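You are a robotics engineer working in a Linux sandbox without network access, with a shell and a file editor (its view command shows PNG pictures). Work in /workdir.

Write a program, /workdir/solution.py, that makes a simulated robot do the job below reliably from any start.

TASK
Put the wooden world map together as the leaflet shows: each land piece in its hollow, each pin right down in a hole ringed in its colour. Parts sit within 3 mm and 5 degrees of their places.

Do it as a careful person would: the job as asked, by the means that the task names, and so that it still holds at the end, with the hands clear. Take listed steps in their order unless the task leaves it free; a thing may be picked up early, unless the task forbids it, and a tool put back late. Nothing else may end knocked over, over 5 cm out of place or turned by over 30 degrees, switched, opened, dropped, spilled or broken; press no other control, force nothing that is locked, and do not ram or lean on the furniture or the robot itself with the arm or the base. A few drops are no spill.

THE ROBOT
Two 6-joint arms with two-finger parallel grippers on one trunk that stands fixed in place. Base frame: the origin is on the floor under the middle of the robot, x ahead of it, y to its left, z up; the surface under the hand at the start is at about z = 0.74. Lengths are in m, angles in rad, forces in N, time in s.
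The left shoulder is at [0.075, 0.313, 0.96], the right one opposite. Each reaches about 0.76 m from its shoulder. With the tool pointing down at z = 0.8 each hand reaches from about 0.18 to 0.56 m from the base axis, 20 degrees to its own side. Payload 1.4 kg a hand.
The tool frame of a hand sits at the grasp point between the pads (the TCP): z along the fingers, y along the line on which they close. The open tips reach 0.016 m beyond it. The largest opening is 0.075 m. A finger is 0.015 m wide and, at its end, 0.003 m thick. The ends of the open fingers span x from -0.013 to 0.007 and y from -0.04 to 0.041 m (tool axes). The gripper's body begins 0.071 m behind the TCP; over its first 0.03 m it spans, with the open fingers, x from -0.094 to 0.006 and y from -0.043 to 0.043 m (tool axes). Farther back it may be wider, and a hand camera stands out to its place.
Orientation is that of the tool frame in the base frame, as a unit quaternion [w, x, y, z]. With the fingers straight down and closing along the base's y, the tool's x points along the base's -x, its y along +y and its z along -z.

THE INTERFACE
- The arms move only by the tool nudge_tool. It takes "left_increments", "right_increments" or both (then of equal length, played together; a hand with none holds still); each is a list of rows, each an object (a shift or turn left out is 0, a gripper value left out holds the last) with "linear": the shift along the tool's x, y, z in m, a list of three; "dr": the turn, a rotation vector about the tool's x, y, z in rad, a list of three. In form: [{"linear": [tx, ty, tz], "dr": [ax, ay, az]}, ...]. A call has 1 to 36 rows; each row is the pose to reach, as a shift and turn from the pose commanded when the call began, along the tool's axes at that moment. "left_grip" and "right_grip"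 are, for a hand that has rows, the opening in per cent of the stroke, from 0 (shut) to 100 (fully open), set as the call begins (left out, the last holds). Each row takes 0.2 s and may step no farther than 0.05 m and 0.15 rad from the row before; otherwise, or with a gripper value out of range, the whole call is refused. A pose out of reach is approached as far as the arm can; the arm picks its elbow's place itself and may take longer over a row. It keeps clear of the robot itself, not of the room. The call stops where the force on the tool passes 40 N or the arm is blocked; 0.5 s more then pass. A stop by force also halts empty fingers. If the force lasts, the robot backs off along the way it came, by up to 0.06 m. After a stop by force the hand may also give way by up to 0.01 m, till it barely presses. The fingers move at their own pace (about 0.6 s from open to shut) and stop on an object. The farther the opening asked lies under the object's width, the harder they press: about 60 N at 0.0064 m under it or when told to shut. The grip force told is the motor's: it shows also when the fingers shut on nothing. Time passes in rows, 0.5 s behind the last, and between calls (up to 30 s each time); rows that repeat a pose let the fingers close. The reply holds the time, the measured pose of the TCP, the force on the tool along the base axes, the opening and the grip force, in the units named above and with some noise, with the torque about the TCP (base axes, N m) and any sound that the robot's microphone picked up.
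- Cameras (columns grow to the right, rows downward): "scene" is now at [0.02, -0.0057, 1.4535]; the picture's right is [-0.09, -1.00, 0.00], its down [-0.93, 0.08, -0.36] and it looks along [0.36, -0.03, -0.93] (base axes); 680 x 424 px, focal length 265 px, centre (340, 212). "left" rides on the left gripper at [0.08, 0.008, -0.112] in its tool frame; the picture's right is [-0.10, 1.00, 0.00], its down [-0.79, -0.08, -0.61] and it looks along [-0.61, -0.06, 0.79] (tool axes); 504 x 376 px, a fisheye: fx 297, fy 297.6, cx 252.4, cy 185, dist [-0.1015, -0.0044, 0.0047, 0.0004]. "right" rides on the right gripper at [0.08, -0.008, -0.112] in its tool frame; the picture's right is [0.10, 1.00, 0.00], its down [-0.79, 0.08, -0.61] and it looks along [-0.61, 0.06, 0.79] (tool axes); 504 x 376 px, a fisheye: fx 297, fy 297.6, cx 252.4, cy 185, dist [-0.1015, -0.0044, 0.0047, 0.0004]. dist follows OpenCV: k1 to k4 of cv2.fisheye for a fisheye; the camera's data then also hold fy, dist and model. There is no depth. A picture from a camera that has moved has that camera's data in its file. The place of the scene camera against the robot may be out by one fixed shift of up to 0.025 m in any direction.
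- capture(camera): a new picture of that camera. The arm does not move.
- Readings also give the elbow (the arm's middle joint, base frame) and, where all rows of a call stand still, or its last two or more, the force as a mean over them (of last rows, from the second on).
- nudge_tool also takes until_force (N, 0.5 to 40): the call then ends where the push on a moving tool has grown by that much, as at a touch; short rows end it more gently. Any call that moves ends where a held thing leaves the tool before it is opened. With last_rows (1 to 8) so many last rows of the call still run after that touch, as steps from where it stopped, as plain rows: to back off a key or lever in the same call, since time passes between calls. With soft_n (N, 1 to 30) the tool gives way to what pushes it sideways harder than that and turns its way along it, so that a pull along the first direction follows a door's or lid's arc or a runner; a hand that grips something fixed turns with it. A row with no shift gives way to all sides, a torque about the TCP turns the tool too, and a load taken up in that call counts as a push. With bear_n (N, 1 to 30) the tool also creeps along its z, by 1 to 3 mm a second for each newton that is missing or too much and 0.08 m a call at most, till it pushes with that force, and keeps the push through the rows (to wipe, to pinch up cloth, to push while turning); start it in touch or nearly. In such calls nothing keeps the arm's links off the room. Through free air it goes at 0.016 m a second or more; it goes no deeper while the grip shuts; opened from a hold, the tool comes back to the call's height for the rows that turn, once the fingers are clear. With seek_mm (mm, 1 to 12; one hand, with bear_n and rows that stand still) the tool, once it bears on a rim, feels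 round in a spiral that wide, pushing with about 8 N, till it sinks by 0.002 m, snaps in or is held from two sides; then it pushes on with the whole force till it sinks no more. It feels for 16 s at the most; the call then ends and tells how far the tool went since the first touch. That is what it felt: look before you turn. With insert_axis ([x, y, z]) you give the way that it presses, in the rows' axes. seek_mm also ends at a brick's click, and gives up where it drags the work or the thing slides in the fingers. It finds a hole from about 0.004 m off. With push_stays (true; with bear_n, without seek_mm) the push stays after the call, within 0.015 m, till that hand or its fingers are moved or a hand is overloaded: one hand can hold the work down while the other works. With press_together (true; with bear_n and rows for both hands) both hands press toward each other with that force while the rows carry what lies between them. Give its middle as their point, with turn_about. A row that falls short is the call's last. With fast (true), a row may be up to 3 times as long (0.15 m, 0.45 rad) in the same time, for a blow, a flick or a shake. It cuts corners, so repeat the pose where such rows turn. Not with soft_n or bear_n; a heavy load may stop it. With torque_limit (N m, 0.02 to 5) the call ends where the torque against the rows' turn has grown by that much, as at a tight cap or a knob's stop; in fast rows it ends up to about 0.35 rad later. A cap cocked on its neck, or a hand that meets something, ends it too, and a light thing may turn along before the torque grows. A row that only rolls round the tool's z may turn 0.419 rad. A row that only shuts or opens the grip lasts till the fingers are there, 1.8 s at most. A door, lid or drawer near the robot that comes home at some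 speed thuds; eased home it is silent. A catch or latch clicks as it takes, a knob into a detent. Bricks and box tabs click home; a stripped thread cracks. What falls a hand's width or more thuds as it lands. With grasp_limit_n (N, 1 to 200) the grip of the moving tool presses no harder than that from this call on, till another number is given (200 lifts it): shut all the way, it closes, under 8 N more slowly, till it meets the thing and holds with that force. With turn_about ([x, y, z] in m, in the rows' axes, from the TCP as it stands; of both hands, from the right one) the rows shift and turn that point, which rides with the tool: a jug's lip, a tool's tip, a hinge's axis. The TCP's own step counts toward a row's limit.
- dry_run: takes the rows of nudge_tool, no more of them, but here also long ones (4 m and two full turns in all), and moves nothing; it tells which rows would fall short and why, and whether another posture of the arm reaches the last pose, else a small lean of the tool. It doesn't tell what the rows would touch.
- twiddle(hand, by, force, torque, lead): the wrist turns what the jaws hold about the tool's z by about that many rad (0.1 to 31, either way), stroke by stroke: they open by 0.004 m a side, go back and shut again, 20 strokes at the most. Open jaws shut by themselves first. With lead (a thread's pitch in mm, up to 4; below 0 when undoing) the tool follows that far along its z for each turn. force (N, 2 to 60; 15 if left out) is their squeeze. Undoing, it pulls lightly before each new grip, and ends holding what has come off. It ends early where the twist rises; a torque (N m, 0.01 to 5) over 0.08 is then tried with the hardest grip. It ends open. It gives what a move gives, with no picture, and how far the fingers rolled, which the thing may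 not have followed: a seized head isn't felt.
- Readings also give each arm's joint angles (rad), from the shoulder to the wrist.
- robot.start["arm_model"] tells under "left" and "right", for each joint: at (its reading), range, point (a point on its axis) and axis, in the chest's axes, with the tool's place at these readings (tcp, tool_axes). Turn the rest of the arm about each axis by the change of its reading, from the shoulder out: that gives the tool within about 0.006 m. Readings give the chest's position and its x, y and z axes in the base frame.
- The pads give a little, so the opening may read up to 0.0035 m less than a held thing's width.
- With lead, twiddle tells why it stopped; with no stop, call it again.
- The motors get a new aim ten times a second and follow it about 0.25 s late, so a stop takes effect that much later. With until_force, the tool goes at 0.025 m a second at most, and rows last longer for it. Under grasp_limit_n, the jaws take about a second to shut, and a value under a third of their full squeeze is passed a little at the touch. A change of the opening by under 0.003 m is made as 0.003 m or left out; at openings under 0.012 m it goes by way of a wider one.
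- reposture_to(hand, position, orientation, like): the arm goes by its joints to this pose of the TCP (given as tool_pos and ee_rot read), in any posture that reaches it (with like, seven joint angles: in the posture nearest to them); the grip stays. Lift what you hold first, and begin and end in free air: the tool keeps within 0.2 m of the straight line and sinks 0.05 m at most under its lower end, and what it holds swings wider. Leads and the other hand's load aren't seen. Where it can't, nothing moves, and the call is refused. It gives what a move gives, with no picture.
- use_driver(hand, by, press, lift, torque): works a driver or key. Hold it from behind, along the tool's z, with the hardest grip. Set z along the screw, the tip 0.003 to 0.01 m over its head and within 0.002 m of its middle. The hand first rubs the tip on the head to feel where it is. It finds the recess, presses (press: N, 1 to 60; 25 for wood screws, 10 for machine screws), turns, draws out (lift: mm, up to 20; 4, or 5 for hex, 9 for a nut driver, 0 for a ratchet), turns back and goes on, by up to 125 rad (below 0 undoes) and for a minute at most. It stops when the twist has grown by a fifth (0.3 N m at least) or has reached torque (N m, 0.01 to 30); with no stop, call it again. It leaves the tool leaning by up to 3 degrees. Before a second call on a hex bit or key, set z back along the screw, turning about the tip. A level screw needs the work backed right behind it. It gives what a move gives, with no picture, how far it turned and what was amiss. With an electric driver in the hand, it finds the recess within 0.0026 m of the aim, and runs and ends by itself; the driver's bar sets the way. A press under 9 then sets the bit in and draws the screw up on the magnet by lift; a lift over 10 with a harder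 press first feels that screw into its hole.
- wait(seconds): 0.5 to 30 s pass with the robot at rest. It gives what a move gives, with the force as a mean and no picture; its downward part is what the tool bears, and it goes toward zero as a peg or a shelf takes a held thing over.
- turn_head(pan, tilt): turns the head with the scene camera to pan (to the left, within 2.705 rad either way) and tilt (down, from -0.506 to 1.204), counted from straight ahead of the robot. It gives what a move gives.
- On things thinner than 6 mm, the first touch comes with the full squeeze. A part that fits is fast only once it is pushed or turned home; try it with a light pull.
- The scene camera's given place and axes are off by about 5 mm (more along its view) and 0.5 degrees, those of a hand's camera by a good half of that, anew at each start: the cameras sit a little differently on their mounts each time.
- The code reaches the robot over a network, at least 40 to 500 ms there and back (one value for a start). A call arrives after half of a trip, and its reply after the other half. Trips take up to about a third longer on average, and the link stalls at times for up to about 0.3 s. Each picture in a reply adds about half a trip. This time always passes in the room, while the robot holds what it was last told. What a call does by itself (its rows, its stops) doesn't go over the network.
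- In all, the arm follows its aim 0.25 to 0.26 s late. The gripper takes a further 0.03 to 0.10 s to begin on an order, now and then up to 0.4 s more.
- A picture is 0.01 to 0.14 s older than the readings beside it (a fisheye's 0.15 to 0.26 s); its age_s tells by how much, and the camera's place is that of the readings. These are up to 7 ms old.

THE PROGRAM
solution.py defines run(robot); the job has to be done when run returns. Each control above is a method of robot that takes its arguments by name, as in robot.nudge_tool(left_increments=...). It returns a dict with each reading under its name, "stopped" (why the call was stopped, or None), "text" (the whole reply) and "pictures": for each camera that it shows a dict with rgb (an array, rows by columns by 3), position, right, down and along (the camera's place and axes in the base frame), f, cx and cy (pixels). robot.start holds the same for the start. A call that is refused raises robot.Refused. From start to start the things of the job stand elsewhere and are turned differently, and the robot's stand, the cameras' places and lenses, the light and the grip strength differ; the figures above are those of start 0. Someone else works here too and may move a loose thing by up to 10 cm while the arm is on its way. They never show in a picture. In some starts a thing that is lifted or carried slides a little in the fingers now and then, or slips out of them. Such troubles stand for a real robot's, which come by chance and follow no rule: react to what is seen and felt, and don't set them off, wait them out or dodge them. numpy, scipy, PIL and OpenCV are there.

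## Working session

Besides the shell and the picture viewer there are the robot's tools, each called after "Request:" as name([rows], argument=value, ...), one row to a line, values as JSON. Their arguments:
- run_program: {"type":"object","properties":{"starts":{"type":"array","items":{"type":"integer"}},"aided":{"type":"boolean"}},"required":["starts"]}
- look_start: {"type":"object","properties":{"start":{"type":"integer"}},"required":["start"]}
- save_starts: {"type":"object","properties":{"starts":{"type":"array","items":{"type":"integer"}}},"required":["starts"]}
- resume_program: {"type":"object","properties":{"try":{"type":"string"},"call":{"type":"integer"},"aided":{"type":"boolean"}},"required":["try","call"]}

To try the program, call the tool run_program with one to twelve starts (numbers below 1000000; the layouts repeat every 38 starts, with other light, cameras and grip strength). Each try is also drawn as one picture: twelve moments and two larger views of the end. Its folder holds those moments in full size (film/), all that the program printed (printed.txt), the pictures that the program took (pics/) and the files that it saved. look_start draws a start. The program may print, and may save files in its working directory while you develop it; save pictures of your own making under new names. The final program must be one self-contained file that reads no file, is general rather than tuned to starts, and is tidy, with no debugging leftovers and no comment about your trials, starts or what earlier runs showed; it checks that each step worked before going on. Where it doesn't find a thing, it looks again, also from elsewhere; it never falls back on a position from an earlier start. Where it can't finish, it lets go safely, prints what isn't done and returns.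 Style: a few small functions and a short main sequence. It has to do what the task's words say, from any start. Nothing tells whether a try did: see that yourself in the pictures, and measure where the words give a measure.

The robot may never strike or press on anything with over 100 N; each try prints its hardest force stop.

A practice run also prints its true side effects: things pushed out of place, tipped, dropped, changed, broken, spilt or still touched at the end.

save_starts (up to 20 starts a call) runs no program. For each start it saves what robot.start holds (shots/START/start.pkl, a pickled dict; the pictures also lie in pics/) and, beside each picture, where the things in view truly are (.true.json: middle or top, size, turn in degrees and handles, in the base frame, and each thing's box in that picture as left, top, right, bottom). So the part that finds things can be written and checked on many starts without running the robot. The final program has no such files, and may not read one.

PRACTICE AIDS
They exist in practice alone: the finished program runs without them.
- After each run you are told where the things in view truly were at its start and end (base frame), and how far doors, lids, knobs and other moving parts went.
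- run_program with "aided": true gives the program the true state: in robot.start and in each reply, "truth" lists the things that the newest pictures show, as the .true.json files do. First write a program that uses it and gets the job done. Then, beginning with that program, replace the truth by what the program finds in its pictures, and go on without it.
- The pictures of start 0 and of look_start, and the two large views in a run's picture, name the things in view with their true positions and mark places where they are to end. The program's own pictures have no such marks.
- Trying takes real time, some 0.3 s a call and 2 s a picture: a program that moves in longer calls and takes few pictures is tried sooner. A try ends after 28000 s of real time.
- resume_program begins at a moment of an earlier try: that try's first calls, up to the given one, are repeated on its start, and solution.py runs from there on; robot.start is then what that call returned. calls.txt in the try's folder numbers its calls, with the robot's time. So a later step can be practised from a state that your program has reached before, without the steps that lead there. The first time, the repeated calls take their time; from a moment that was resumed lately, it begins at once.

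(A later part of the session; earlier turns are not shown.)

```bash
cd /workdir && cat src/e_plan.py
```

```text
# ---------------------------------------------------------------- planning

MAP_CELL, MAP_CORNER, MAP_SHAPE = 0.002, np.array([-0.4, -1.1]), (750, 1100)
HOVER = 0.055
LEANS = (0.0, 0.15, 0.3, 0.45, 0.6, 0.75, 0.87, -0.2, -0.4)
SIDE_LOOK = (0.45, 0.6, 0.75)


def hand_cloud(opening):
    """Points on the hand in the tool frame, each with the gap that it should keep."""
    plate = along(np.array([[0.007, -0.071], [0.007, TIP], [-PAD_HALF, TIP - 0.001], [-0.088, -0.071]]), 0.007, 0, False)[0]
    plate = np.vstack([plate, [[0.007, TIP], [-PAD_HALF, TIP - 0.001]]])
    thickness = np.interp(-plate[:, 1], [-TIP, 0.011, 0.06], [0.003, 0.0075, 0.028])
    parts = [np.column_stack([plate[:, 0], side * (opening / 2 + out * thickness), plate[:, 1]])
             for side in (1, -1) for out in (0, 1)]
    parts.append(np.mgrid[-0.09:0.011:0.025, -0.06:0.061:0.03, -0.1:-0.07:0.028].reshape(3, -1).T)
    parts.append([[-0.1, y, -0.048] for y in (-0.04, 0, 0.04)])
    parts.append(np.mgrid[0.068:0.1:0.015, -0.022:0.023:0.022, -0.13:-0.097:0.016].reshape(3, -1).T)
    parts += [at_height(0.04 * circle(8)[0] - [0.044, 0], z) for z in (-0.13, -0.18, -0.24)]
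    points = np.vstack(parts)
    return points, 0.035 * np.maximum(norm(points[:, ::2] - [0, TIP]) - 0.01, 0)


def height_map(things):
    heights = np.full(MAP_SHAPE, TABLE, np.float32)
    for thing in things:
        points = apply(thing.pose, thing.cloud)
        np.maximum.at(heights, map_cells(points), points[:, 2])
    base_plate = map_cells(BASE_PLATE[::2])
    heights[slice(*base_plate[0]), slice(*base_plate[1])] = 0.9
    for side in (1, -1):
        cv2.circle(heights, [int(cell) for cell in map_cells(ARM_FOOT * [1, side, 1])[::-1]], int(0.078 / MAP_CELL), 1.02, -1)
    return cv2.dilate(heights, np.ones((3, 3)))


def map_cells(points):
    cells = np.clip(((points[..., :2] - MAP_CORNER) / MAP_CELL + 0.5).astype(int), 0, np.array(MAP_SHAPE) - 1)
    return cells[..., 0], cells[..., 1]


def clearance(heights, tools, cloud):
    points = apply(tools, cloud[0])
    return (points[..., 2] - cloud[1] - heights[map_cells(points)]).min(-1)


def slant(tools):
    return np.arccos(np.clip(-tools[..., 2, 2], -1, 1))


def posture_cost(arm, tools, spare=0.04):
    """Small for easy postures, infinite for those that leave a joint less than the given angle to spare."""
    joints = arm.joints_for(tools)
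    room = np.minimum(joints - JOINT_LOW, JOINT_HIGH - joints)
    cost = slant(tools) + abs(joints) @ [0, 0, 0, 0, 0.2, 0.1] + 2 * np.maximum(0.25 - room, 0).sum(-1)
    return np.where(room.min(-1) > spare, cost, np.inf)


def hold_from_above(point, lean, bite):
    """The tool's pose with its pads centred on a point of a part's top and reaching down past it by the bite."""
    attitude = pointing_down(0, lean)
    pad = filled(np.array([[PAD_HALF, TIP], [-PAD_HALF, TIP], [-0.025, -0.004], [PAD_HALF, -0.004]]), 0.001)
    pad = apply(attitude, np.insert(pad, 1, 0, axis=1))
    top = pad[:, 2].min() + bite
    return shift(*(point - [*pad[pad[:, 2] < top, :2].mean(0), top])) @ attitude


def pinches(outline):
    """For each direction, where the outline has two facing sides to take it by: place, direction, width and cost."""
    border, middle = along(outline, 0.0005, 0)[0], filled(outline).mean(0)
    for direction in np.radians(np.arange(0, 360, 6)):
        axes = turn('z', direction)[:2, :2]
        x, y = ((border - middle) @ axes).T
        found = []
        for offset in np.arange(-0.016, 0.0161, 0.002):
            strips = [y[abs(x - offset - s) < 0.003] for s in (-0.0055, 0, 0.0055)]
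            if all(len(strip) for strip in strips):
                high, low = np.array([[strip.max(), strip.min()] for strip in strips]).T
                slopes = np.array([high[2] - high[0], low[2] - low[0]]) / 0.011
                cost = abs(slopes).max() + 0.5 * abs(slopes[0] - slopes[1]) + 15 * abs(offset)
                cost += 50 * (np.ptp(high) + np.ptp(low))
                found.append((cost, high.max() - low.min(), offset, (high.max() + low.min()) / 2))
        cost, width, *place = min([entry for entry in found if entry[1] < 0.062], default=(np.inf, 0))
        if cost < 1.4:
            yield middle + axes @ place, direction, width, cost


def ways_to_hold_pin():
    """From above, from the side at various angles to its axis, and end to end while it lies."""
    top, lying = np.array([0, 0, HEAD_LENGTH]), shift(z=(HEAD_LENGTH - SHAFT_LENGTH) / 2) @ turn('y', np.pi / 2)
    yield from ((hold_from_above(top, lean, 0.011), 2 * HEAD_RADIUS, 0.0) for lean in LEANS if lean < 0.7)
    for angle in np.radians(np.outer((1, -1), (40, 45, 50, 60, 75, 90, 105, 120, 130))).ravel():
        bite = (0.0046 - PAD_HALF * abs(np.cos(angle))) / abs(np.sin(angle))
        yield shift(z=0.0085) @ pointing_down(0, angle) @ shift(z=bite - TIP), 2 * HEAD_RADIUS, 0.2
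    for way, aside, lean in itertools.product((1, -1), (0.003, 0, -0.003, -0.005, -0.007, -0.009), LEANS):
        hold = turn('z', way * np.pi / 2) @ hold_from_above(np.array([aside, 0, HEAD_RADIUS]), lean, 0.0106)
        yield lying @ hold, HEAD_LENGTH + SHAFT_LENGTH, 2 + 100 * abs(aside)


def ways_to_hold_piece(piece):
    """By its knob if it has one, else by two of its sides."""
    if piece.knob is None:
        top, bite, pinched = piece.thick, 0.007, pinches(piece.outline)
    else:
        top, bite = piece.thick + KNOB_HEIGHT, 0.013
        pinched = [(piece.knob, direction, 2 * KNOB_RADIUS, 0.0) for direction in np.radians(np.arange(0, 360, 10))]
    holds = [hold_from_above(np.array([0, 0, top]), lean, bite) for lean in LEANS]
    for (place, direction, width, cost), hold in itertools.product(pinched, holds):
        yield shift(*place) @ turn('z', direction) @ hold, width, cost


def ways_to_press():
    """With a corner of the shut fingertips on the middle of a pin's head."""
    return [(hold_from_above(np.array([0, 0, HEAD_LENGTH]), lean, 0.0006), 0.0, 0.0) for lean in LEANS if lean > 0]


def columns(holds):
    """The tool's poses in the part's frame, the widths between the pads, and what speaks against each."""
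    return [np.array(column) for column in zip(*holds)]


def alike_poses(part, pose):
    """The poses that are as good as the given one: a pin may be turned about its axis."""
    if not isinstance(part, Pin):
        return pose[None]
    if pose[2, 2] > 0.7:
        return pose @ turn('z', np.radians(np.arange(0, 360, 10)))
    return pose @ turn('z', np.arctan2(pose[2, 1], pose[2, 0]) + np.array([0, np.pi]))


def open_width(width):
    return np.minimum(width + 0.013, STROKE)


def grasp_costs(arm, heights, part, pose, holds, leeway=0.0):
    """For each hold, the cheapest tool pose at a place that is in reach and clear, and its cost."""
    tools = alike_poses(part, pose) @ holds[0][:, None]
    costs = np.maximum(*(posture_cost(arm, shift(z=z) @ tools, 0.04 - 14 * leeway) for z in (0, HOVER)))
    openings = np.ceil(open_width(holds[1]) / 0.002) * 0.002
    for opening in np.unique(openings):
        chosen = np.isfinite(costs) & (openings == opening)[:, None]
        gaps = clearance(heights, tools[chosen], hand_cloud(opening))
        costs[chosen] += np.where(gaps > -leeway, 0, np.inf)
    best = np.arange(len(costs)), costs.argmin(1)
    return tools[best], costs[best]


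def first_leg(arms, heights, part, holds, goal, stops=list, leeway=0.0):
    """Plans the part's way to its goal, if need be by way of stops where it is put down and taken anew.

    Gives the arm, the tool's pose for the grasp, the width held and the place to go to.
    """
    widths, own = (np.tile(column, len(arms)) for column in holds[1:])

    def costs_at(pose):
        return map(np.concatenate, zip(*(grasp_costs(arm, heights, part, pose, holds, leeway) for arm in arms)))

    (tools, start), (last_tools, end) = costs_at(part.pose), costs_at(goal.pose)
    places, costs, onward = [goal], (end + 15 * np.maximum(slant(last_tools) - 0.65, 0))[None], np.zeros(1)
    if (start + own + costs).min() > 1.8 and np.isfinite(start).any():
        places += stops()
        costs = np.array([costs[0], *(list(costs_at(place.pose))[1] for place in places[1:])])
        onward = np.append(0, np.full(len(costs) - 1, np.inf))
        for _ in range(4):
            onward[1:] = 1.2 + (costs[1:] + own + (costs + onward[:, None]).min(0)).min(1)
    total = start + own + costs + onward[:, None]
    if np.isfinite(total).any():
        stop, k = np.unravel_index(total.argmin(), total.shape)
        note('plan', part.name, arms[k * len(arms) // len(own)].name, 'to', places[stop].name, places[stop].pose[:2, 3], 'cost %.2f' % total.min(), 'hold', k % len(holds[0]), 'lean %.2f' % slant(tools[k]), 'leeway', leeway)
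        return arms[k * len(arms) // len(own)], tools[k], widths[k], places[stop]
    if leeway:
        raise Setback('no way to take the %s to its place' % part.name)
    return first_leg(arms, heights, part, holds, goal, stops, 0.002)


def free_path(arm, heights, goal, cloud, margin):
    """Joint poses that lead to the goal, raised and drawn in only as far as obstacles ask for it."""
    ends = np.array([arm.tool_at(arm.aim), goal])
    inward = arm.base[:2, 3] - ends[:, :2, 3]
    inward /= norm(inward)[:, None]
    wanted = min(margin, *clearance(heights, ends, cloud)) - 0.002
    best = -np.inf, None
    for rise, draw in sorted(itertools.product((0, 0.015, 0.03, 0.06, 0.1, 0.16), (0, 0.05, 0.1, 0.16, -0.06)),
                             key=lambda way: way[0] + 1.5 * abs(way[1])):
        lift = np.maximum(ends[:, 2, 3].min() + rise - ends[:, 2, 3], 0)
        corners = np.clip(arm.joints_for(shift(*(draw * inward).T, lift) @ ends), JOINT_LOW, JOINT_HIGH)
        corners = [arm.aim, *corners, arm.joints_for(goal)]
        path = np.vstack([arm.between(a, b, 0.008) for a, b in zip(corners, corners[1:])])
        gap = clearance(heights, arm.tool_at(path), cloud).min()
        if gap > best[0]:
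            best = gap, corners[1:]
        if gap > wanted:
            break
    return best[1] if best[0] > min(wanted, 0) else None


def viewpoints(arm, heights, targets, distances, swings, leans, margin):
    """Tool poses from which the hand's camera sees a target just ahead of the fingers, the easiest first."""
    poses = []
    for target, distance, swing, lean in itertools.product(targets, distances, swings, leans):
        attitude = pointing_down(np.arctan2(*(target[1::-1] - arm.base[1::-1, 3])) + swing, lean)
        poses.append(shift(*target) @ attitude @ shift(*(distance * np.array([0.37, 0, -0.93]) - arm.mount[:3, 3])))
    poses = np.array(poses)
    costs = posture_cost(arm, poses)
    costs[clearance(heights, poses, hand_cloud(STROKE)) < margin] = np.inf
    return poses[np.argsort(costs)[:np.isfinite(costs).sum()]]
```

```bash
cd /workdir && cat src/f_work.py src/g_job.py
```

```text
# ---------------------------------------------------------------- the workplace

class Workplace:
    """The two arms, and what is known of the things on the table."""

    def __init__(self, robot):
        self.robot = robot
        self.arms = [Arm(robot, 'left', 1), Arm(robot, 'right', -1)]
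        self.board, self.holder, self.leaflet = Board(), Slab('pin holder', **HOLDER), Leaflet()
        self.pieces = self.board.pieces
        self.holes = [hole for piece in self.pieces for hole in piece.holes]
        self.pins = [Pin(hole.colour) for hole in self.holes]
        self.unparked, self.head_error, self.head_doubt, self.not_table = list(self.arms), np.eye(4), 0.0, None
        self.chance = np.random.default_rng(0)
        for part in self.pieces + self.pins:
            part.holds = columns(ways_to_hold_pin() if part in self.pins else ways_to_hold_piece(part))

    def things(self, but=False):
        """Everything whose pose is known, but for a thing and what is in it."""
        things = [self.board, self.leaflet, self.holder, *self.pieces, *self.pins]
        return [thing for thing in things if thing.pose is not None and not thing.is_in(but)]

    def time_is_up(self):
        return max(arm.time for arm in self.arms) > TIME_ALLOWED

    def part_in(self, place):
        return next((part for part in self.pieces + self.pins if part.within is place), None)

    def found_loose(self, thing, pose):
        """Notes where a thing lies. The holder looks the same either way round, so it is taken to have turned least."""
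        turned_round = thing is self.holder and thing.pose is not None and pose[:2, 0] @ thing.pose[:2, 0] < 0
        thing.put(pose @ turn('z', np.pi * turned_round))

    def free_spots(self, part, toward, room):
        """Spots of bare table with some room round a part, first those on its way toward a point."""
        taken = np.vstack([self.not_table, *(apply(thing.pose, thing.cloud[::7])[:, :2] for thing in self.things(but=part))])
        spots = np.mgrid[0.22:0.62:0.02, -0.6:0.61:0.02].reshape(2, -1).T
        spots = spots[KDTree(taken).query(spots)[0] > norm(part.cloud).max() + room]
        return spots[np.argsort(norm(spots - part.pose[:2, 3]) + 1.5 * norm(spots - toward[:2]))]

    def stops(self, part, toward):
        """Places where a part can wait on its way: spots of bare table and, for a pin, free holes of the holder."""
        chosen = []
        for spot in self.free_spots(part, toward, 0.025):
            if len(chosen) < 20 and all(norm(spot - other) > 0.055 for other in chosen):
                chosen.append(spot)
        places = [Place('spot on the table', shift(*spot, TABLE + part.thick) @ turn('z', direction) @ part.under_top)
                  for spot in chosen for direction in np.radians(np.arange(0, 360, 45))]
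        holes = self.holder.holes if isinstance(part, Pin) and self.holder.pose is not None else []
        return places + [hole for hole in holes if self.part_in(hole) is None]

    # ------------------------------------------------------------ moving about

    def travel(self, arm, goal, opening=None, margin=0.012):
        """Takes an arm to a pose clear of everything, with the other arm out of the way."""
        self.park(but=arm)
        self.unparked = [arm]
        points, gaps = hand_cloud(max(arm.opening, opening or 0))
        load = self.part_in(arm)
        if load is not None:
            extra = apply(load.offset, load.cloud[::5])
            points, gaps = np.vstack([points, extra]), np.append(gaps, np.zeros(len(extra)))
        corners = free_path(arm, height_map(self.things(but=arm)), goal, (points, gaps), margin)
        if corners is None:
            raise Setback('no free way for the %s arm' % arm.name)
        arm.follow(corners, 0.035 if load is None else 0.025, opening)

    def park(self, but=None):
        for arm in [arm for arm in self.unparked if arm is not but]:
            others, self.unparked = [other for other in self.unparked if other is not arm], []
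            try:
                self.travel(arm, arm.tool_at(np.array([1.7 * arm.side, -0.15, 1.9, 1.3, 0, 0])), margin=0.04)
            except Setback:
                self.unparked = others + [arm]
                raise
            self.unparked = others

    def views_of(self, point, count, best_leans=LEANS):
        """Up to so many pictures of a point from a hand's camera, each from another side."""
        arms = [arm for arm in self.arms if self.part_in(arm)] or self.arms
        arms = sorted(arms, key=lambda arm: norm(arm.base[:2, 3] - point[:2]))
        for leans, arm, swing in itertools.product((best_leans, LEANS), arms, (0, 1.2, -1.2, 0.6, -0.6)):
            poses = viewpoints(arm, height_map(self.things(but=arm)), [point], (0.22, 0.26, 0.3), [swing], leans, 0.035)
            if len(poses) and not self.time_is_up():
                self.travel(arm, poses[0], None if self.part_in(arm) else STROKE, margin=0.03)
                yield arm.look()
                count -= 1
                if not count:
                    return

    # ------------------------------------------------------------ getting the bearings

    def survey(self, pan=0.0):
        """Finds the board, the leaflet and the loose wooden parts roughly, in a picture from the head."""
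        self.park()
        self.robot.turn_head(pan=pan, tilt=1.1)
        view = View(self.robot.capture(camera='scene')['pictures']['scene'])
        view.pose, view.grey = self.head_error @ view.pose, view.table_grey()
        seen = find_board(view, self.board, (0.4, 0), 0.3, np.radians(np.arange(0, 360, 4)), 0.01)
        if seen is None:
            raise Setback('the board is not to be seen')
        if self.board.pose is None or norm(apply(seen, self.board.cloud) - apply(self.board.pose, self.board.cloud)).max() > self.head_doubt:
            self.board.put(levelled(seen))
        correction = self.board.pose @ inv(seen)
        view.pose, self.head_error, self.head_doubt = correction @ view.pose, correction @ self.head_error, 0.015
        self.leaflet.put(find_leaflet(view, self.board))
        plate = Thing('base plate', np.eye(4))
        plate.cloud = at_height(filled(BASE_PLATE, 0.003), 0.86)
        loose = [slab for slab in [*self.pieces, self.holder] if slab.within is None]
        for slab, pose in share_out(view, loose, [plate, self.board, self.leaflet]).items():
            self.found_loose(slab, pose)
        places, colours, _ = view.flatten((0.4, 0), (0.35, 0.8), TABLE, 0.01)
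        grey = (norm(view.tints(colours)) < 0.1) & (abs(np.log(colours / view.grey + 0.01).mean(-1) + 0.2) < 0.5)
        covered = view.sample(cv2.dilate(view.hidden_by(self.things()), np.ones((5, 5))), view.project(places)) > 0
        self.not_table = places[~grey & ~covered][:, :2]
        note('survey', [(t.name[:5], t.pose[:2, 3].round(3).tolist()) for t in self.things()])
        return view

    def calibrate(self):
        """Looks at the board from many postures, to learn its place and how far each arm is off its readings."""
        sightings = []
        for arm in self.arms:
            targets = apply(self.board.pose, np.array([[east, 0, BOARD_TOP] for east in (-0.13, 0, 0.13)]))
            poses = viewpoints(arm, height_map(self.things()), targets, (0.3, 0.23), (0, -0.7, 0.7, -1.4, 1.4),
                               (0.1, -0.15, 0.5), 0.045)
            joints, pictures, greys, visited = arm.joints_for(poses), [], [], [0]
            while len(visited) < 8:
                visited.append(norm((joints[:, None] - joints[visited]) * [1.5, 1.5, 1.5, 1.5, 1.5, 0.6]).min(1).argmax())
            for k in visited[:1] + sorted(visited[1:], key=lambda k: joints[k, 5]):
                self.travel(arm, poses[k], STROKE, margin=0.04)
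                view = arm.look()
                pictures.append(view.rgb)
                greys.append(view.table_grey(self.things()))
                seen = find_board(view, self.board, self.board.pose[:2, 3], 0.07,
                                  heading(self.board.pose) + np.radians(np.arange(-9, 10, 3)), 0.08)
                if seen is not None:
                    sightings.append((arm, arm.joints, inv(view.pose) @ seen))
                    self.explain(sightings)
            arm.find_mount(np.mean(pictures, 0))
            arm.grey = np.exp(np.log(greys).mean(0))
        self.head_doubt = 0.05
        enough = all(sum(sighting[0] is arm for sighting in sightings) >= 5 for arm in self.arms)
        if not enough or self.explain(sightings) > 3:
            raise Setback("the pictures of the board don't agree")

    def explain(self, sightings):
        """Fits the board's place and the arms' slack to the sightings; gives how much is left unexplained."""
        spread = np.tile([0.05] * 6 + [0.015] * 4, 2)
        start = np.concatenate([self.board.pose[:2, 3], [heading(self.board.pose)], *(arm.slack for arm in self.arms)])
        groups = [(arm, *map(np.array, zip(*(sighting[1:] for sighting in sightings if sighting[0] is arm))))
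                  for arm in self.arms if any(sighting[0] is arm for sighting in sightings)]

        def misses(values):
            self.board.put(shift(*values[:2], TABLE) @ turn('z', values[2]))
            self.arms[0].slack, self.arms[1].slack = np.split(values[3:], 2)
            ahead = shift(0, -0.05, 0.2)
            off = [to_twist(inv(ahead) @ seen @ inv(self.board.pose) @ arm.tool_at(joints) @ arm.mount @ ahead)
                   for arm, joints, seen in groups]
            return np.append(np.vstack(off) / ([0.001] * 3 + [0.005] * 3), values[3:] / spread)

        left = misses(least_squares(misses, start, loss='soft_l1', x_scale=0.01).x)
        if len(sightings) > 14: note('explain', np.sqrt(np.mean(left[:-len(spread)] ** 2)))
        return np.sqrt(np.mean(left[:-len(spread)] ** 2))

    # ------------------------------------------------------------ finding things with a hand's camera

    def refresh(self, view, thing, spread=None, least_share=0.55):
        """Corrects the pose of a thing, and first of what it is in, by a picture; tells whether it was there."""
        if not isinstance(thing, Thing):
            return True
        if not self.refresh(view, thing.within, least_share=0.25 if thing in self.pieces else least_share):
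            return False
        if isinstance(thing, Place):
            return True
        pose, usual, spans = expectation(thing)
        if isinstance(thing, Pin):
            pose, share = view.fit(thing.edges, pose, spread or usual, spans, foot=not isinstance(thing.within, Place))
            seen = share > 0.3 if thing.within in self.arms else share > 0.55 and view.shows_colour(thing, pose)
        else:
            hide = [part for part in self.things() if part is not thing and (part in self.pins or part.within in self.arms)]
            pose, share = view.fit(thing.edges, pose, spread or usual, spans, hide, foot=thing.within is None)
            seen = share > least_share
        note('  refresh %s %.2f' % (thing.name, share), to_twist(inv(thing.pose) @ pose) * 1000, '' if seen else 'UNSEEN')
        if seen:
            thing.put(pose, thing.within)
        return seen

    def check(self, view, part):
        """Measures how a part sits in the place that it was put in; tells whether it is in there."""
        place, is_pin = part.within, isinstance(part, Pin)
        spread = [0.0003, 0.0003, 0.004, 0.005, 0.005, 0.005, 0.5] if is_pin else [0.002, 0.002, 0.003, 0.03, 0.03, 0.03, 0.2]
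        for height in (0, 0.006) if is_pin else (0,):
            part.offset = shift(z=height)
            if self.refresh(view, part, spread):
                off = apparent(misfit(part, place.pose), (part.pose - view.pose)[:3, 3])
                note('CHECK', part.name, misfit(part, place.pose).mean(0) * 1000, 'app %.1f top %.1f' % (norm(off.mean(0)) * 1000, off[:, 2].max() * 1000), 'ang %.0f' % np.degrees(np.arccos(-(part.pose - view.pose)[2, 3] / norm((part.pose - view.pose)[:3, 3]))), truth(part))
                if is_pin or norm(off.mean(0)) < 0.0021 and off[:, 2].max() < 0.0026:
                    part.offset[2, 3] *= is_pin
                    self.refresh(view, part)
                    part.put(settled(part), place)
                    return True
        part.offset = np.eye(4)
        return False

    def recognise(self, view, thing, point):
        """Searches a picture round a point for a thing, wherever and however it may lie there."""
        if thing is self.board:
            seen = find_board(view, thing, point[:2], 0.13, heading(thing.pose) + np.radians(np.arange(-45, 46, 3)), 0.02)
            if seen is not None:
                thing.put(seen)
            return seen is not None
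        if isinstance(thing, Pin) and self.holder.pose is not None and norm(self.holder.pose[:2, 3] - point[:2]) < 0.08:
            if self.recognise(view, self.holder, point) and thing.within in self.holder.holes:
                return True
        others = [other for other in self.things(but=thing) if other is not self.leaflet]
        hide = [other for other in [*self.pins, *self.holes] if other.pose is not None and other is not thing]
        pose = find_loose(view, thing, point, height_map(others), hide if isinstance(thing, Pin) else ())
        if pose is None:
            return False
        self.found_loose(thing, pose)
        if thing is self.holder:
            self.count_pins(view, thing)
        return True

    def count_pins(self, view, slab):
        """Notes which pin stands in which hole of the holder or of a piece."""
        for hole in slab.holes:
            known = self.part_in(hole)
            if view.sample(view.blind, view.project(apply(hole.pose, self.pins[0].cloud))[None]).mean() > 0.3:
                continue
            if known is not None and slab is self.holder and not view.shows_colour(known, hole.pose):
                known.put(None)
            for pin in self.pins:
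                missing = pin.pose is None and hole.colour in (pin.colour, None)
                if missing and self.part_in(hole) is None and view.shows_colour(pin, hole.pose):
                    pin.put(hole.pose, hole)
        note('pins', [self.part_in(hole) and self.part_in(hole).colour for hole in slab.holes])

    def places_to_look(self, thing):
        """Where a thing was last, then where the head sees it, then all over the table; and how many looks each gets."""
        last = None if thing.pose is None else thing.pose[:3, 3]
        if last is not None:
            yield last, 3
        if isinstance(thing, Pin):
            thing.put(None)
        for pan in (0, 0.5, -0.5):
            view = self.survey(pan)
            if isinstance(thing, Pin):
                found = view.matches(thing, (0.45, 0), (0.3, 0.7), TABLE, 8, self.things(but=thing))
                points = [pose[:3, 3] for score, pose in found if score > 0.1 and in_reach(pose)][:2]
                yield from ((point, 3) for point in points)
                if self.holder.pose is not None:
                    yield self.holder.pose[:3, 3], 2
            elif thing.pose is not None:
                yield thing.pose[:3, 3], 2
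        sweep = at_height(np.mgrid[0.24:0.65:0.19, -0.63:0.64:0.18].reshape(2, -1).T, TABLE)
        for point in sweep if last is None else sorted(sweep, key=lambda point: norm(point - last)):
            yield point, 1

    def confirm(self, part):
        """Looks whether a part is still in its place, which may itself have been moved; if not, it counts as loose."""
        if any(self.check(view, part) for view in self.views_of(part.pose[:3, 3], 2, SIDE_LOOK)):
            return True
        self.locate(self.board if part.is_in(self.board) else part.within.within)
        if part.pose is not None and any(self.check(view, part) for view in self.views_of(part.pose[:3, 3], 3, SIDE_LOOK)):
            return True
        part.put(part.pose)
        return False

    def locate(self, thing):
        """Finds a thing with a hand's camera; tells whether it did."""
        if isinstance(thing.within, Place) and self.confirm(thing):
            return True
        for point, looks in self.places_to_look(thing):
            if any(self.recognise(view, thing, point) for view in self.views_of(point, looks)):
                return True
        return False


# ---------------------------------------------------------------- handling the parts

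def sight(work, arm, part, tool):
    """Looks at a part again; gives the tool's pose for the grasp, moved along. A pin gets lined up by the fingers."""
    before = part.pose
    if not work.refresh(arm.look(), part) or norm(misfit(part, before)[:, :2]).max() > 0.025:
        raise Setback('the %s is no longer where it was' % part.name)
    moved = part.pose @ inv(before) @ tool
    return shift(*(moved - tool)[:3, 3]) @ tool if isinstance(part, Pin) else moved


def descend(arm, tool, within):
    arm.reach(tool, within)
    note('at', to_twist(inv(tool) @ arm.tool) * 1000, force(arm))
    if norm(arm.tool[:3, 3] - tool[:3, 3]) > within + 0.003:
        raise Setback("the fingers of the %s hand don't get down" % arm.name)


def shut_on(arm, part, width):
    arm.grip(0)
    note('width %.1f %.1f' % (width * 1000, arm.opening * 1000))
    if not (2 * HEAD_RADIUS if isinstance(part, Pin) else width) - 0.005 < arm.opening < width + 0.003:
        arm.grip(open_width(width))
        raise Setback('the fingers missed the %s' % part.name)


def grasp(work, arm, part, tool, width):
    """Shuts the fingers on a part, guided by the hand's camera."""
    tool = sight(work, arm, part, tool)
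    descend(arm, shift(z=0.022) @ tool, 0.0045)
    descend(arm, sight(work, arm, part, tool), 0.0013)
    shut_on(arm, part, width)
    work.refresh(arm.look(), part)


def grasp_lying(work, arm, pin, tool, width):
    """Shuts the fingers on a lying pin. They first feel for the ground, whose height tells how far off the pin lies."""
    hold = inv(pin.pose) @ tool
    tool = sight(work, arm, pin, tool)
    arm.touch_down(tool)
    felt = shift(z=(arm.tool - tool)[2, 3] + 0.0014)
    note('felt %.1f' % (felt[2, 3] * 1000))
    pin.put(felt @ pin.pose)
    arm.rise(HOVER)
    tool = sight(work, arm, pin, felt @ tool)
    descend(arm, shift(z=0.018) @ tool, 0.0045)
    descend(arm, tool, 0.0013)
    shut_on(arm, pin, width)
    pin.put(shift(*(tool - arm.tool)[:3, 3]) @ arm.tool @ inv(hold))


def pose_for(work, arm, part, place):
    """The part's pose in a place, relative to that, which suits the way it is held."""
    holds, heights = (inv(part.offset)[None], np.array([arm.opening])), height_map(work.things(but=arm))
    for leeway in (0, 0.002, 0.004):
        tools, costs = grasp_costs(arm, heights, part, place.pose, holds, leeway)
        if np.isfinite(costs[0]):
            return inv(place.pose) @ tools[0] @ part.offset
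    raise Setback("the %s can't be put into the %s as it is held" % (part.name, place.name))


def compare(work, arm, part, place):
    """Measures the held part and its place in one picture; tells whether the place is still there."""
    view = arm.look()
    seen = work.refresh(view, part) or isinstance(part, Pin) or work.refresh(view, part, [0.006] * 3 + [0.2] * 3)
    if arm.opening < 0.005 or not seen:
        raise Setback('the %s has slipped in the fingers' % part.name)
    return work.refresh(view, place)


def hover(work, arm, part, place):
    """Brings the held part over its place; gives the pose that it is to have in there."""
    for _ in range(3):
        seat = pose_for(work, arm, part, place)
        work.travel(arm, shift(z=place.depth + 0.02) @ place.pose @ seat @ inv(part.offset))
        if compare(work, arm, part, place):
            return seat
        if not (work.confirm if place in work.holes else work.locate)(place.within):
            break
    raise Setback('the %s is not to be seen' % place.name)


def lower(arm, part, target, heights):
    arm.go(arm.joints_for(shift(z=heights) @ target @ inv(part.offset)), 0.004)


def measure(work, arm, part, place, seat):
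    """How far the held part is from its seat, along the base's axes."""
    compare(work, arm, part, place)
    note('INSERT', part.name, misfit(part, place.pose @ seat).mean(0) * 1000, to_twist(inv(place.pose @ seat) @ part.pose)[3:] * 1000, force(arm), truth(part))
    return misfit(part, place.pose @ seat).mean(0)


def past_rim(arm, piece, off):
    """Whether a piece that is so far off its seat is in its hollow."""
    ray = (piece.pose - arm.tool @ arm.mount)[:3, 3]
    return norm(apparent(off[None], ray))[0] < 0.002 and off[2] < HOLLOW_DEPTH - 0.0012


def insert(work, arm, part, place, seat):
    """Lowers the held part into its place. After a landing on the rim it is lifted and aimed anew, ever farther aside."""
    target = place.pose @ seat
    lower(arm, part, target, [place.depth + 0.003])
    off = measure(work, arm, part, place, seat)
    for attempt in range(14):
        aside = 0.14 * place.depth * np.sqrt(max(attempt - 1, 0)) * circle(13)[0][5 * attempt % 13]
        yaw = heading(inv(place.pose @ seat) @ part.pose)
        target = shift(*0.8 * (aside - off[:2])) @ target @ turn('z', -0.8 * yaw)
        lower(arm, part, target, (place.depth + 0.008, place.depth - 0.001, -0.008))
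        off = measure(work, arm, part, place, seat)
        if isinstance(part, Slab):
            if past_rim(arm, part, off):
                return
        elif place.colour is None:
            if off[2] < place.depth / 2:
                return
        elif off[2] < place.depth + min(0.0006 * attempt - 0.0024, 0) and norm(off[:2]) < 0.007:
            arm.push(part.pose[:3, 3], off[2], np.array([[0, 0, -PIN_PUSH]]))
            if measure(work, arm, part, place, seat)[2] < max(off[2] - 0.002, 0.7 * place.depth):
                return
    raise Setback("the %s doesn't go into the %s" % (part.name, place.name))


def let_go(arm, part, place=None):
    part.put(part.pose, place)
    arm.play([arm.joints] * 2)
    arm.grip(open_width(arm.opening))
    arm.rise(HOVER)


def carry(work, part, goal):
    """Takes a part one leg toward its goal. A pin that a leaning hand has pushed in may stand askew, so it is pressed."""
    arm, tool, width, place = first_leg(work.arms, height_map(work.things(but=part)), part, part.holds, goal,
                                        lambda: work.stops(part, goal.pose[:3, 3]))
    work.travel(arm, shift(z=HOVER) @ tool, open_width(width))
    (grasp_lying if isinstance(part, Pin) and part.within is None else grasp)(work, arm, part, tool, width)
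    part.put(part.pose, arm)
    arm.rise(0.04)
    seat = hover(work, arm, part, place)
    if place.depth:
        insert(work, arm, part, place, seat)
    else:
        arm.touch_down(place.pose @ seat @ inv(part.offset))
    let_go(arm, part, place if place.depth else None)
    if place in work.holes and slant(arm.tool) > 0.55:
        press_home(work, part)


def press_home(work, pin):
    """Presses on a pin's head with the shut fingertips, rocking them a little so that it settles upright."""
    pin.put(settled(pin), pin.within)
    heights = height_map(work.things(but=pin))
    arm, tool, *_ = first_leg(work.arms, heights, pin, columns(ways_to_press()), pin.within)
    work.travel(arm, shift(z=0.03) @ tool, 0.0)
    before = pin.pose
    if work.refresh(arm.look(), pin.within):
        arm.reach(shift(*(pin.pose - before)[:3, 3] + [0, 0, 0.004]) @ tool, 0.0013)
        rocking = 7 * np.array([[0, 0], *circle(5)[0], [1, 0], [0, 0]])
        arm.push(pin.pose[:3, 3] + [0, 0, HEAD_LENGTH], 0.007 + pin.offset[2, 3], at_height(rocking, -PIN_PUSH))
        arm.rise(0.03)


def advance(work, part, goal):
    """Does the next thing that brings a part nearer to its goal, and looks whether it worked."""
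    if part.within is goal:
        press_home(work, part)
    else:
        carry(work, part, goal)
    if part.within is not None and not work.confirm(part):
        raise Setback("the %s doesn't sit right" % part.name)


def put_aside(work, arm, part):
    """Sets a part down, as it is held, on a free spot of the table in easy reach."""
    spots = work.free_spots(part, np.array([0.4, 0.4 * arm.side]), 0.04)
    down = shift(*spots.T, TABLE - apply(part.pose, part.cloud)[:, 2].min())[:, None]
    tools = (down @ turn('z', [0, 0.8, -0.8, 1.6, -1.6]) @ shift(*-part.pose[:2, 3]) @ arm.tool).reshape(-1, 4, 4)
    tools = tools[np.isfinite(posture_cost(arm, tools))]
    tools = tools[clearance(height_map(work.things(but=arm)), tools, hand_cloud(open_width(arm.opening))) > -0.006]
    if not len(tools):
        raise Setback('there is no room to put the %s down' % part.name)
    work.travel(arm, shift(z=0.04) @ tools[0])
    arm.touch_down(tools[0])
    let_go(arm, part)


def free_hands(work):
    """After a setback: lifts the hands clear, and puts down what they still hold."""
    for arm in list(work.unparked):
        part = work.part_in(arm)
        if part is None:
            arm.grip(arm.opening + 0.006)
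        arm.rise(max(TABLE + 0.1 - arm.tool[2, 3], 0))
        if part is not None and arm.opening > 0.005:
            put_aside(work, arm, part)
        elif part is not None:
            part.put(levelled(part.pose, TABLE + part.thick) @ part.under_top)


def bring(work, part, goal):
    """Takes a part to its goal. After a setback it is looked for and taken up anew, maybe with another hold."""
    troubled = False
    for _ in range(8):
        try:
            if troubled or any(work.part_in(arm) for arm in work.arms):
                free_hands(work)
            if work.time_is_up() or not goal.is_in(work.board):
                return
            if (troubled or part.within is None) and not work.locate(part):
                return
            if not sits_in(part, goal):
                advance(work, part, goal)
            if sits_in(part, goal):
                return
            troubled = False
        except Setback as setback:
            note('SETBACK', setback)
            part.holds[2] += work.chance.uniform(0, 0.7, len(part.holds[2]))
            troubled = True
    if isinstance(part, Pin) and part.within is None:
        part.put(None)


# ---------------------------------------------------------------- the job

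def get_bearings(work):
    for pan in (0, 0.3, -0.3):
        try:
            work.survey(pan)
            work.calibrate()
            work.survey()
            work.locate(work.holder)
            for pin in work.pins:
                if pin.pose is None:
                    work.locate(pin)
            return True
        except Setback as setback:
            print('Looking again:', setback)
    return False


def place_pieces(work):
    for piece in work.pieces:
        if piece.within is not piece.hollow:
            bring(work, piece, piece.hollow)
    return all(piece.within is piece.hollow for piece in work.pieces)


def place_pins(work):
    """Fills the holes farthest from the holder first, while no pins stand in the way of the leaning hand."""
    holes = [hole for hole in work.holes if hole.is_in(work.board)]
    source = work.board if work.holder.pose is None else work.holder
    done = []
    for hole in sorted(holes, key=lambda hole: -norm(hole.pose[:2, 3] - source.pose[:2, 3])):
        pins = [pin for pin in work.pins if pin.colour == hole.colour and pin.within not in done]
        pin = min(pins, key=lambda pin: (pin.within is not hole, pin.within in work.holes, pin.pose is None))
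        if work.part_in(hole) in (None, pin) and not sits_in(pin, hole):
            bring(work, pin, hole)
        if not hole.is_in(work.board):
            return
        done.append(hole)


def inspect(work):
    """Looks at every piece and its pins once more; what doesn't sit right counts as loose again."""
    for piece in work.pieces:
        if piece.within is piece.hollow:
            parts = [piece] + [pin for pin in work.pins if pin.is_in(piece)]
            for view in work.views_of(piece.pose[:3, 3], 1, SIDE_LOOK):
                parts = [part for part in parts if not work.check(view, part)]
                work.count_pins(view, piece)
            for part in parts:
                if part.is_in(work.board):
                    work.confirm(part)


def undone(work):
    loose = [piece.name for piece in work.pieces if piece.within is not piece.hollow]
    return loose + ['the %s pin of %s' % (hole.colour, hole.within.name) for hole in work.holes
                    if not any(sits_in(pin, hole) for pin in work.pins)]


def run(robot):
    work = Workplace(robot)
    for attempt in range(4 if get_bearings(work) else 0):
        with contextlib.suppress(Setback):
            if place_pieces(work) or attempt:
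                place_pins(work)
            free_hands(work)
            inspect(work)
            if not undone(work):
                break
    with contextlib.suppress(Setback):
        work.park()
    print('Not done: ' + ', '.join(undone(work)) if undone(work) else 'The map is complete.')
```

```bash
cd /workdir && cat tools/build.py tools/shim.py tools/x_tilt.py tools/ed.py tools/rep.py tools/pr.sh; ls runs | tail -30; nproc
```

```text
import sys,glob,re,argparse,pickle,base64
p=argparse.ArgumentParser(); p.add_argument('exp',nargs='*'); p.add_argument('--final',action='store_true'); p.add_argument('--resume',nargs=2)
p.add_argument('--calls',type=int,default=750); p.add_argument('--setbacks',type=int,default=8); A=p.parse_args()
s=''.join(open(f).read() for f in sorted(glob.glob('/workdir/src/[a-z]_*.py')))
if A.final:
    s=''.join(l for l in s.splitlines(True) if not re.search(r'(^\s*|: )note\(',l))
else:
    s+='\nMAX_CALLS, MAX_SETBACKS, RESUME = %d, %d, None\n'%(A.calls,A.setbacks)
    if A.resume:
        st=pickle.load(open(glob.glob(f'/workdir/runs/{A.resume[0]}*')[0]+'/states.pkl','rb'))[int(A.resume[1])]
        s+='import pickle, base64\nRESUME = pickle.loads(base64.b64decode(%r))\n'%base64.b64encode(pickle.dumps(st))
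    s+=open('/workdir/tools/shim.py').read()
    for a in A.exp: s+='\n'+open(a).read()
compile(s,'solution.py','exec')
open('/workdir/solution.py','w').write(s.rstrip('\n')+'\n'); print(len(s.splitlines()),'lines')

# ================================================================ development shim
import pickle as _pickle, traceback as _traceback, time as _time
np.set_printoptions(precision=2, suppress=True, linewidth=220)
_run, _bring, _get_bearings = run, bring, get_bearings
class _Stop(BaseException): pass
class _Recorder:
    def __init__(s, robot):
        s.r = robot; s.start = robot.start; s.Refused = robot.Refused; s.log = []; s.truth = {}; s.last = robot.start
        s.npic = len(robot.start.get('pictures', {})); s.states = {}; s.setbacks = 0
        if RESUME: s.start = dict(robot.start, pictures={c: dict(p, rgb=np.zeros((376, 504, 3), np.uint8)) for c, p in RESUME['cameras'].items()})
    def __getattr__(s, name):
        def call(**k):
            if len(s.log) >= MAX_CALLS or s.setbacks >= MAX_SETBACKS: raise _Stop()
            try: out = getattr(s.r, name)(**k)
            except s.Refused as e:
                s.log.append((name, dict(k), str(e))); print('REFUSED', name, e); raise
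            rec = dict(out); rec.pop('text', 0); rec['pictures'] = {c: {a: b for a, b in p.items() if a != 'rgb'} for c, p in out.get('pictures', {}).items()}
            s.log.append((name, _pickle.loads(_pickle.dumps(k)), rec)); s.npic += len(rec['pictures'])
            if 'left_tool_pos' in out: s.last = out
            if out.get('truth'): s.truth = out['truth']
            if out.get('stopped'): print('   [%d] STOPPED' % len(s.log), out['stopped'])
            for line in out.get('text', '').splitlines():
                if 'sound' in line or 'heard' in line: print('   [%d] SOUND' % len(s.log), line)
            if name == 'capture' and WORK: s.states[len(s.log)] = snapshot(WORK[0])
            return out
        return call
REC, WORK = None, []
def _everything(w): return [w.board, w.holder, w.leaflet, *w.pieces, *w.pins], [*(p.hollow for p in w.pieces), *w.holes, *w.holder.holes, *w.arms, None]
def snapshot(w):
    things, places = _everything(w)
    return dict(things=[(t.offset, places.index(t.within)) for t in things], arms=[{k: v for k, v in vars(a).items() if k != 'robot'} for a in w.arms],
                work=dict(head_error=w.head_error, head_doubt=w.head_doubt, not_table=w.not_table), unparked=[w.arms.index(a) for a in w.unparked],
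                cameras={c: {a: b for a, b in p.items() if a != 'rgb'} for c, p in REC.start['pictures'].items()})
def restore(w, state):
    things, places = _everything(w)
    for t, (offset, k) in zip(things, state['things']): t.offset, t.within = offset, places[k]
    for a, d in zip(w.arms, state['arms']): vars(a).update(d)
    vars(w).update(state['work']); w.unparked = [w.arms[k] for k in state['unparked']]
def get_bearings(work):
    WORK[:] = [work]
    if not RESUME: return _get_bearings(work)
    restore(work, RESUME); return True
def bring(work, part, goal):
    REC.states[len(REC.log)] = snapshot(work); note('BRING', part.name, goal.name, 'cpu %.0f' % _time.process_time())
    return _bring(work, part, goal)
def note(*a):
    REC.setbacks += a[0] == 'SETBACK'
    print('   [%d p%d t%.0f]' % (len(REC.log), REC.npic - 1, REC.last['time_s']), *a)
def force(arm): return np.array(REC.last[arm.name + '_ft_force'])
def truth(part):
    T = REC.truth if isinstance(REC.truth, list) else [t for v in REC.truth.values() for t in v]
    key = part.name.lower().replace(' pin', ' map pin')
    T = [t for t in T if t['name'].startswith(key)]
    if not T or part.pose is None: return ''
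    t = min(T, key=lambda t: norm(np.array(t['centre']) - part.pose[:3, 3]))
    return 'T%s %s t%s' % (t['centre'][:2], t['foot_top_z'], t['tilt'])
def run(robot):
    global REC
    REC = _Recorder(robot); t0 = _time.time()
    try: _run(REC)
    except _Stop: print('BUDGET USED UP')
    except Exception: print(_traceback.format_exc())
    if 'REPLAY' not in globals():
        _pickle.dump((REC.start, REC.log), open('log.pkl', 'wb')); _pickle.dump(REC.states, open('states.pkl', 'wb'))
    print(' ' * 2600 + '\nreal %.0f s, cpu %.0f s, setbacks %d' % (_time.time() - t0, _time.process_time(), REC.setbacks), 'undone', WORK and undone(WORK[0]))
def _run(robot):
    work = Workplace(robot); get_bearings(work)
    for name in ('Asia', 'Africa'):
        pin = [p for p in work.pins if p.colour == 'yellow' and p.within.within.name == name][0]
        def report(tag, arm):
            arm.look(); note('X', tag, (arm.tool[:3, 3] - t0) * 1000, force(arm), truth(pin), truth(pin.within.within))
        hold = hold_from_above(np.array([0, 0, HEAD_LENGTH]), 0.15, 0.0006)
        arm = work.arms[1]
        tools, costs = grasp_costs(arm, height_map(work.things(but=pin)), pin, settled(pin), (hold[None], np.array([-0.013])))
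        work.travel(arm, shift(z=0.03) @ tools[0], 0.0)
        tool = sight(work, arm, pin, tools[0]); t0 = tool[:3, 3]
        arm.reach(shift(z=0.004) @ tool, 0.001); report('over', arm)
        arm.push(pin.pose[:3, 3] + [0, 0, HEAD_LENGTH], 0.004, at_height(np.vstack([[0, 0], 7 * circle(6)[0], [7, 0], [0, 0]]), -30)); report('pressed', arm)
        arm.rise(0.04); report('up', arm)
def _p(f): return '/workdir/'+f if '/' in f else '/workdir/src/%s.py'%f
def sub(f,a,b,c=1):
    f=_p(f); s=open(f).read(); assert a in s,(f,a); open(f,'w').write(s.replace(a,b,c))
def between(f,a,b,new):
    f=_p(f); s=open(f).read(); i=s.index(a); j=s.index(b,i+1) if b else len(s); open(f,'w').write(s[:i]+new+s[j:])
import pickle,sys,re,glob; sys.path.insert(0,'/workdir/tools')
from lib import *
for d in sorted(sum([glob.glob('/workdir/runs/'+a+'*') for a in sys.argv[1:]],[])):
    L=open(d+'/printed.txt').read().splitlines(); print('==',d.split('/')[-1],L[-1][:60])
    for l in L:
        if re.search('SETBACK|RESYNC|SHORT|SOUND|REFUSED|Looking|Error|STOPPED',l): print(l[:150])
    ins=[]; 
    for l in L:
        if ' plan ' in l: ins.append(0)
        if 'INSERT' in l: ins[-1]+=1
    print('   inserts',''.join('%x'%min(i,15) for i in ins), 'surveys',sum(' survey ' in l for l in L))
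    s,log=pickle.load(open(d+'/log.pkl','rb')); B=Board(); last={}; holes={}; pins={}
    for n,k,r in log:
        for t in (r.get('truth') or []) if n=='capture' else []:
            if 'map pin' in t['name']: pins[id(t)]=t
            else: last[t['name']]=t
    if not last: continue
    B.put(tpose(last['map board'])); out=[]
    for p in B.pieces:
        t=last[NAMES[p.name]]; e=tw(p.hollow.pose,tpose(t)); out.append('%.1f/%.0f/%.0f'%(norm(e[:2]),e[2],np.degrees(abs(e[5])/1000))); p.put(p.hollow.pose)
    print('   pieces',*out); out=[]
    for h in [h for p in B.pieces for h in p.holes]:
        t=[t for t in pins.values() if norm(t['centre'][:2]-h.pose[:2,3])<0.004 and t['name'].startswith(h.colour)]
        out.append('%.0f/t%d'%(t[-1]['centre'][2]*1000-771,t[-1]['tilt']) if t else '-')
    print('   pins',*out)
#!/bin/bash
# pr.sh RUN from to [all]
awk -v a=$2 -v b=$3 '{c=substr($1,2)+0} c>=a&&c<=b' /workdir/runs/$1*/printed.txt | if [ -z "$4" ]; then grep -v "refresh.*\] $\|candidate"; else cat; fi | sed 's/  */ /g' | cut -c1-170
015_start1
015_start2
015_start3
015_start4
016_start1
017_start1
017_start2
017_start20
017_start3
017_start7
017_start8
018_start20
018_start22
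018_start26
018_start34
018_start7
018_start9
019_start34
020_start34
021_start34
022_start34
023_start22
023_start26
023_start7
023_start9
024_start9
025_start239
025_start252
025_start255
025_start263
2
```

```bash
cd /workdir && cat tools/t_plan.py tools/t_pressplan.py; cat tools/lib.py | head -80
```

```text
import sys,time; sys.path.insert(0,'/workdir/tools')
from lib import *
import lib
class R: pass
def scene(s):
    flip=s>=100; s%=100
    r=R(); r.start=pickle.load(open(f'/workdir/shots/{s}/start.pkl','rb'))
    w=Workplace(r); T=truth_of(s); by={t['name']:t for t in T}
    w.board.put(tpose(by['map board'])); w.not_table=np.array([[0.17,y] for y in np.arange(-.8,.8,.01)])
    if 'map leaflet' in by:
        t=by['map leaflet']; w.leaflet.put(shift(*t['centre'][:2],TABLE)@turn('z',np.radians(t['yaw']+90))@shift(-t['size'][1]/2))
    for p in w.pieces:
        if NAMES[p.name] in by: p.put(tpose(by[NAMES[p.name]]))
    pins=[t for t in T if 'map pin' in t['name']]; up=[t for t in pins if t['tilt']<10]
    if 'pin holder' in by: w.holder.put(tpose(by['pin holder']))
    elif up:
        P=apply(inv(tpose(up[0])),np.array([t['centre'] for t in up]))
        w.holder.put(levelled(tpose(up[0])@shift(*(P.min(0)+[.054,.018,0])[:2])))
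    for t in pins:
        free=[p for p in w.pins if p.pose is None and t['name'].startswith(p.colour)]
        if not free: continue
        if t['tilt']<10:
            h=min(w.holder.holes,key=lambda h:norm(h.pose[:3,3]-t['centre'])); free[0].put(h.pose,h)
        else: free[0].put(shift(*t['centre'][:2],TABLE+HEAD_RADIUS)@turn('z',np.radians(t['yaw']+(-90 if flip else 90)))@turn('y',np.pi/2)@shift(z=-.003))
    return w
if __name__=='__main__':
    notes=[]
    lib.note=lambda *a: notes.append(a)
    def bring(w,part,goal):
        if part.pose is None: out.append(part.name[:3]+'?'); part.put(goal.pose,goal); return
        txt=''
        for _ in range(5):
            try: arm,tool,width,place=first_leg(w.arms,height_map(w.things(but=part)),part,part.holds,goal,lambda:w.stops(part,goal.pose[:3,3]))
            except Setback: txt+='NOWAY'; part.put(goal.pose,goal); break
            part.put(part.pose); hold=inv(part.pose)@tool
            tools,c=grasp_costs(arm,height_map(w.things(but=part)),part,place.pose,(hold[None],np.array([width])),notes[-1][-1])
            l1,l2=np.degrees(np.arccos(np.clip([-tool[2,2],-tools[0][2,2]],-1,1)))+.5
            txt+='%s%d>%d%s '%(arm.name[0].upper()+'!'*(notes[-1][-1]>0)+'='*int(abs(width-.03)<1e-9),l1,l2,'' if place is goal else place.name[0])
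            part.put(tools[0]@inv(hold),place if place.depth else None)
            if place is goal: break
        if len(txt)>8 or max(l1 if 'NO' not in txt else 99,l2 if 'NO' not in txt else 99)>40: out.append(part.name[:3]+('/'+goal.within.name[:3] if isinstance(part,Pin) else '')+':'+txt.strip())
    lib.bring=bring
    for s in map(int,sys.argv[1:]):
        out=[]; w=scene(s); t=time.time(); lib.place_pieces(w); lib.place_pins(w)
        print(s,'%.0fs'%(time.time()-t),' | '.join(out),flush=True)
import sys; sys.path.insert(0,'/workdir/tools')
from t_plan import *
LL=(-0.4,-0.3,-0.2,0.15,0.3,0.45)
holds=columns([(hold_from_above(np.array([0, 0, HEAD_LENGTH]), lean, 0.0006), 0.0, 0.0) for lean in LL])
for s in range(38):
    w=scene(s)
    for p in w.pieces: p.put(p.hollow.pose,p.hollow)
    for p,h in zip(w.pins,w.holes): p.put(h.pose,h)
    out=[]
    for t in w.pins:
        if norm(t.pose[:2,3]-[.06,.3])<0.52: continue
        H=height_map(w.things(but=t)); a=w.arms[1]
        tools,c=grasp_costs(a,H,t,t.pose,holds)
        out.append('%s(%.2f,%.2f)'%(t.within.within.name[:3],*t.pose[:2,3])+''.join('%d'%min(9,x*5) if np.isfinite(x) else '-' for x in c))
    print(s,' '.join(out))
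import glob,pickle,sys,json
for _f in sorted(glob.glob('/workdir/src/[a-z]_*.py')): exec(compile(open(_f).read(),_f,'exec'))
np.set_printoptions(precision=2, suppress=True, linewidth=220)
def note(*a): print('   ',*a)
def load_pic(png):
    d=json.load(open(png[:-4]+'.json')); d['rgb']=cv2.imread(png)[...,::-1].copy(); return d
def truth_of(start):
    out={}
    for f in glob.glob(f'/workdir/shots/{start%38}/pics/*.true.json'):
        d=json.load(open(f))
        for t in [v for v in d.values() if isinstance(v,list)][0]: out[(t['name'],tuple(t['centre']))]=t
    return list(out.values())
NAMES={'Greenland':'greenland piece','South America':'south america piece','North America':'north america piece','Australia':'australia piece','Europe':'europe piece','Africa':'africa piece','Asia':'asia piece','board':'map board'}
def tpose(t): return shift(t['centre'][0],t['centre'][1],t['foot_top_z'][0])@turn('z',np.radians(t['yaw']))
def tw(a,b): return to_twist(inv(a)@b)*1000
class _R: pass
def pics_of(run): return sorted(glob.glob(f'/workdir/runs/{run}/pics/*.png'),key=lambda f:(int(f.split('/')[-1].split('_')[0]),f))
def truth(p): return ''
def moments(run,calls=None):
    """yields (call, work, view, truth list, arm) for each picture of a run, with the state as it was when it was taken"""
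    start,log=pickle.load(open(f'/workdir/runs/{run}/log.pkl','rb')); states=pickle.load(open(f'/workdir/runs/{run}/states.pkl','rb'))
    r=_R(); r.start=start; w=Workplace(r); caps=[i for i,e in enumerate(log) if e[0]=='capture']; fs=pics_of(run)[-len(caps):]
    things,places=[w.board,w.holder,w.leaflet,*w.pieces,*w.pins],[*(p.hollow for p in w.pieces),*w.holes,*w.holder.holes,*w.arms,None]
    for i,f in zip(caps,fs):
        if i+1 not in states or calls is not None and i+1 not in calls: continue
        st=states[i+1]; cam=log[i][1]['camera']
        for t,(o,k) in zip(things,st['things']): t.offset,t.within=o,places[k]
        for a,d in zip(w.arms,st['arms']): vars(a).update(d)
        vars(w).update(st['work']); pic=dict(log[i][2]['pictures'][cam],rgb=cv2.imread(f)[...,::-1].copy())
        if cam=='scene':
            v=View(pic); v.pose,v.grey=w.head_error@v.pose,v.table_grey(); a=None
        else:
            a=w.arms[cam=='right']; v=View(pic,a.tool@a.mount); v.cover_hand(a.tool,a.opening); v.grey=a.grey
        yield i+1,w,v,log[i][2].get('truth') or [],a
def draw(v,things,box=None,sc=5,**k):
    im=cv2.resize((255*(v.rgb/255.)**0.8).clip(0,255).astype('uint8')[...,::-1],None,fx=sc,fy=sc,interpolation=cv2.INTER_CUBIC)
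    for t,pose in things:
        P=v.project(apply(pose,t.edges(apply(inv(pose),v.pose[None,:3,3])[0],**k)[:,:3]))
        for p,b in zip(P,v.sample(v.blind,P[None])[0]): cv2.circle(im,tuple(int(c) for c in (p+.5)*sc),1,(255,0,255) if b else (0,255,0),-1)
        if isinstance(t,Pin): cv2.circle(im,tuple(int(c) for c in (v.project(apply(pose,t.marks))[0]+.5)*sc),3,(255,255,0),1)
    if box:
        c=np.int32(np.clip(P.mean(0),box,np.array(v.rgb.shape[1::-1])-box)); im=im[(c[1]-box)*sc:(c[1]+box)*sc,(c[0]-box)*sc:(c[0]+box)*sc]
    return im
```

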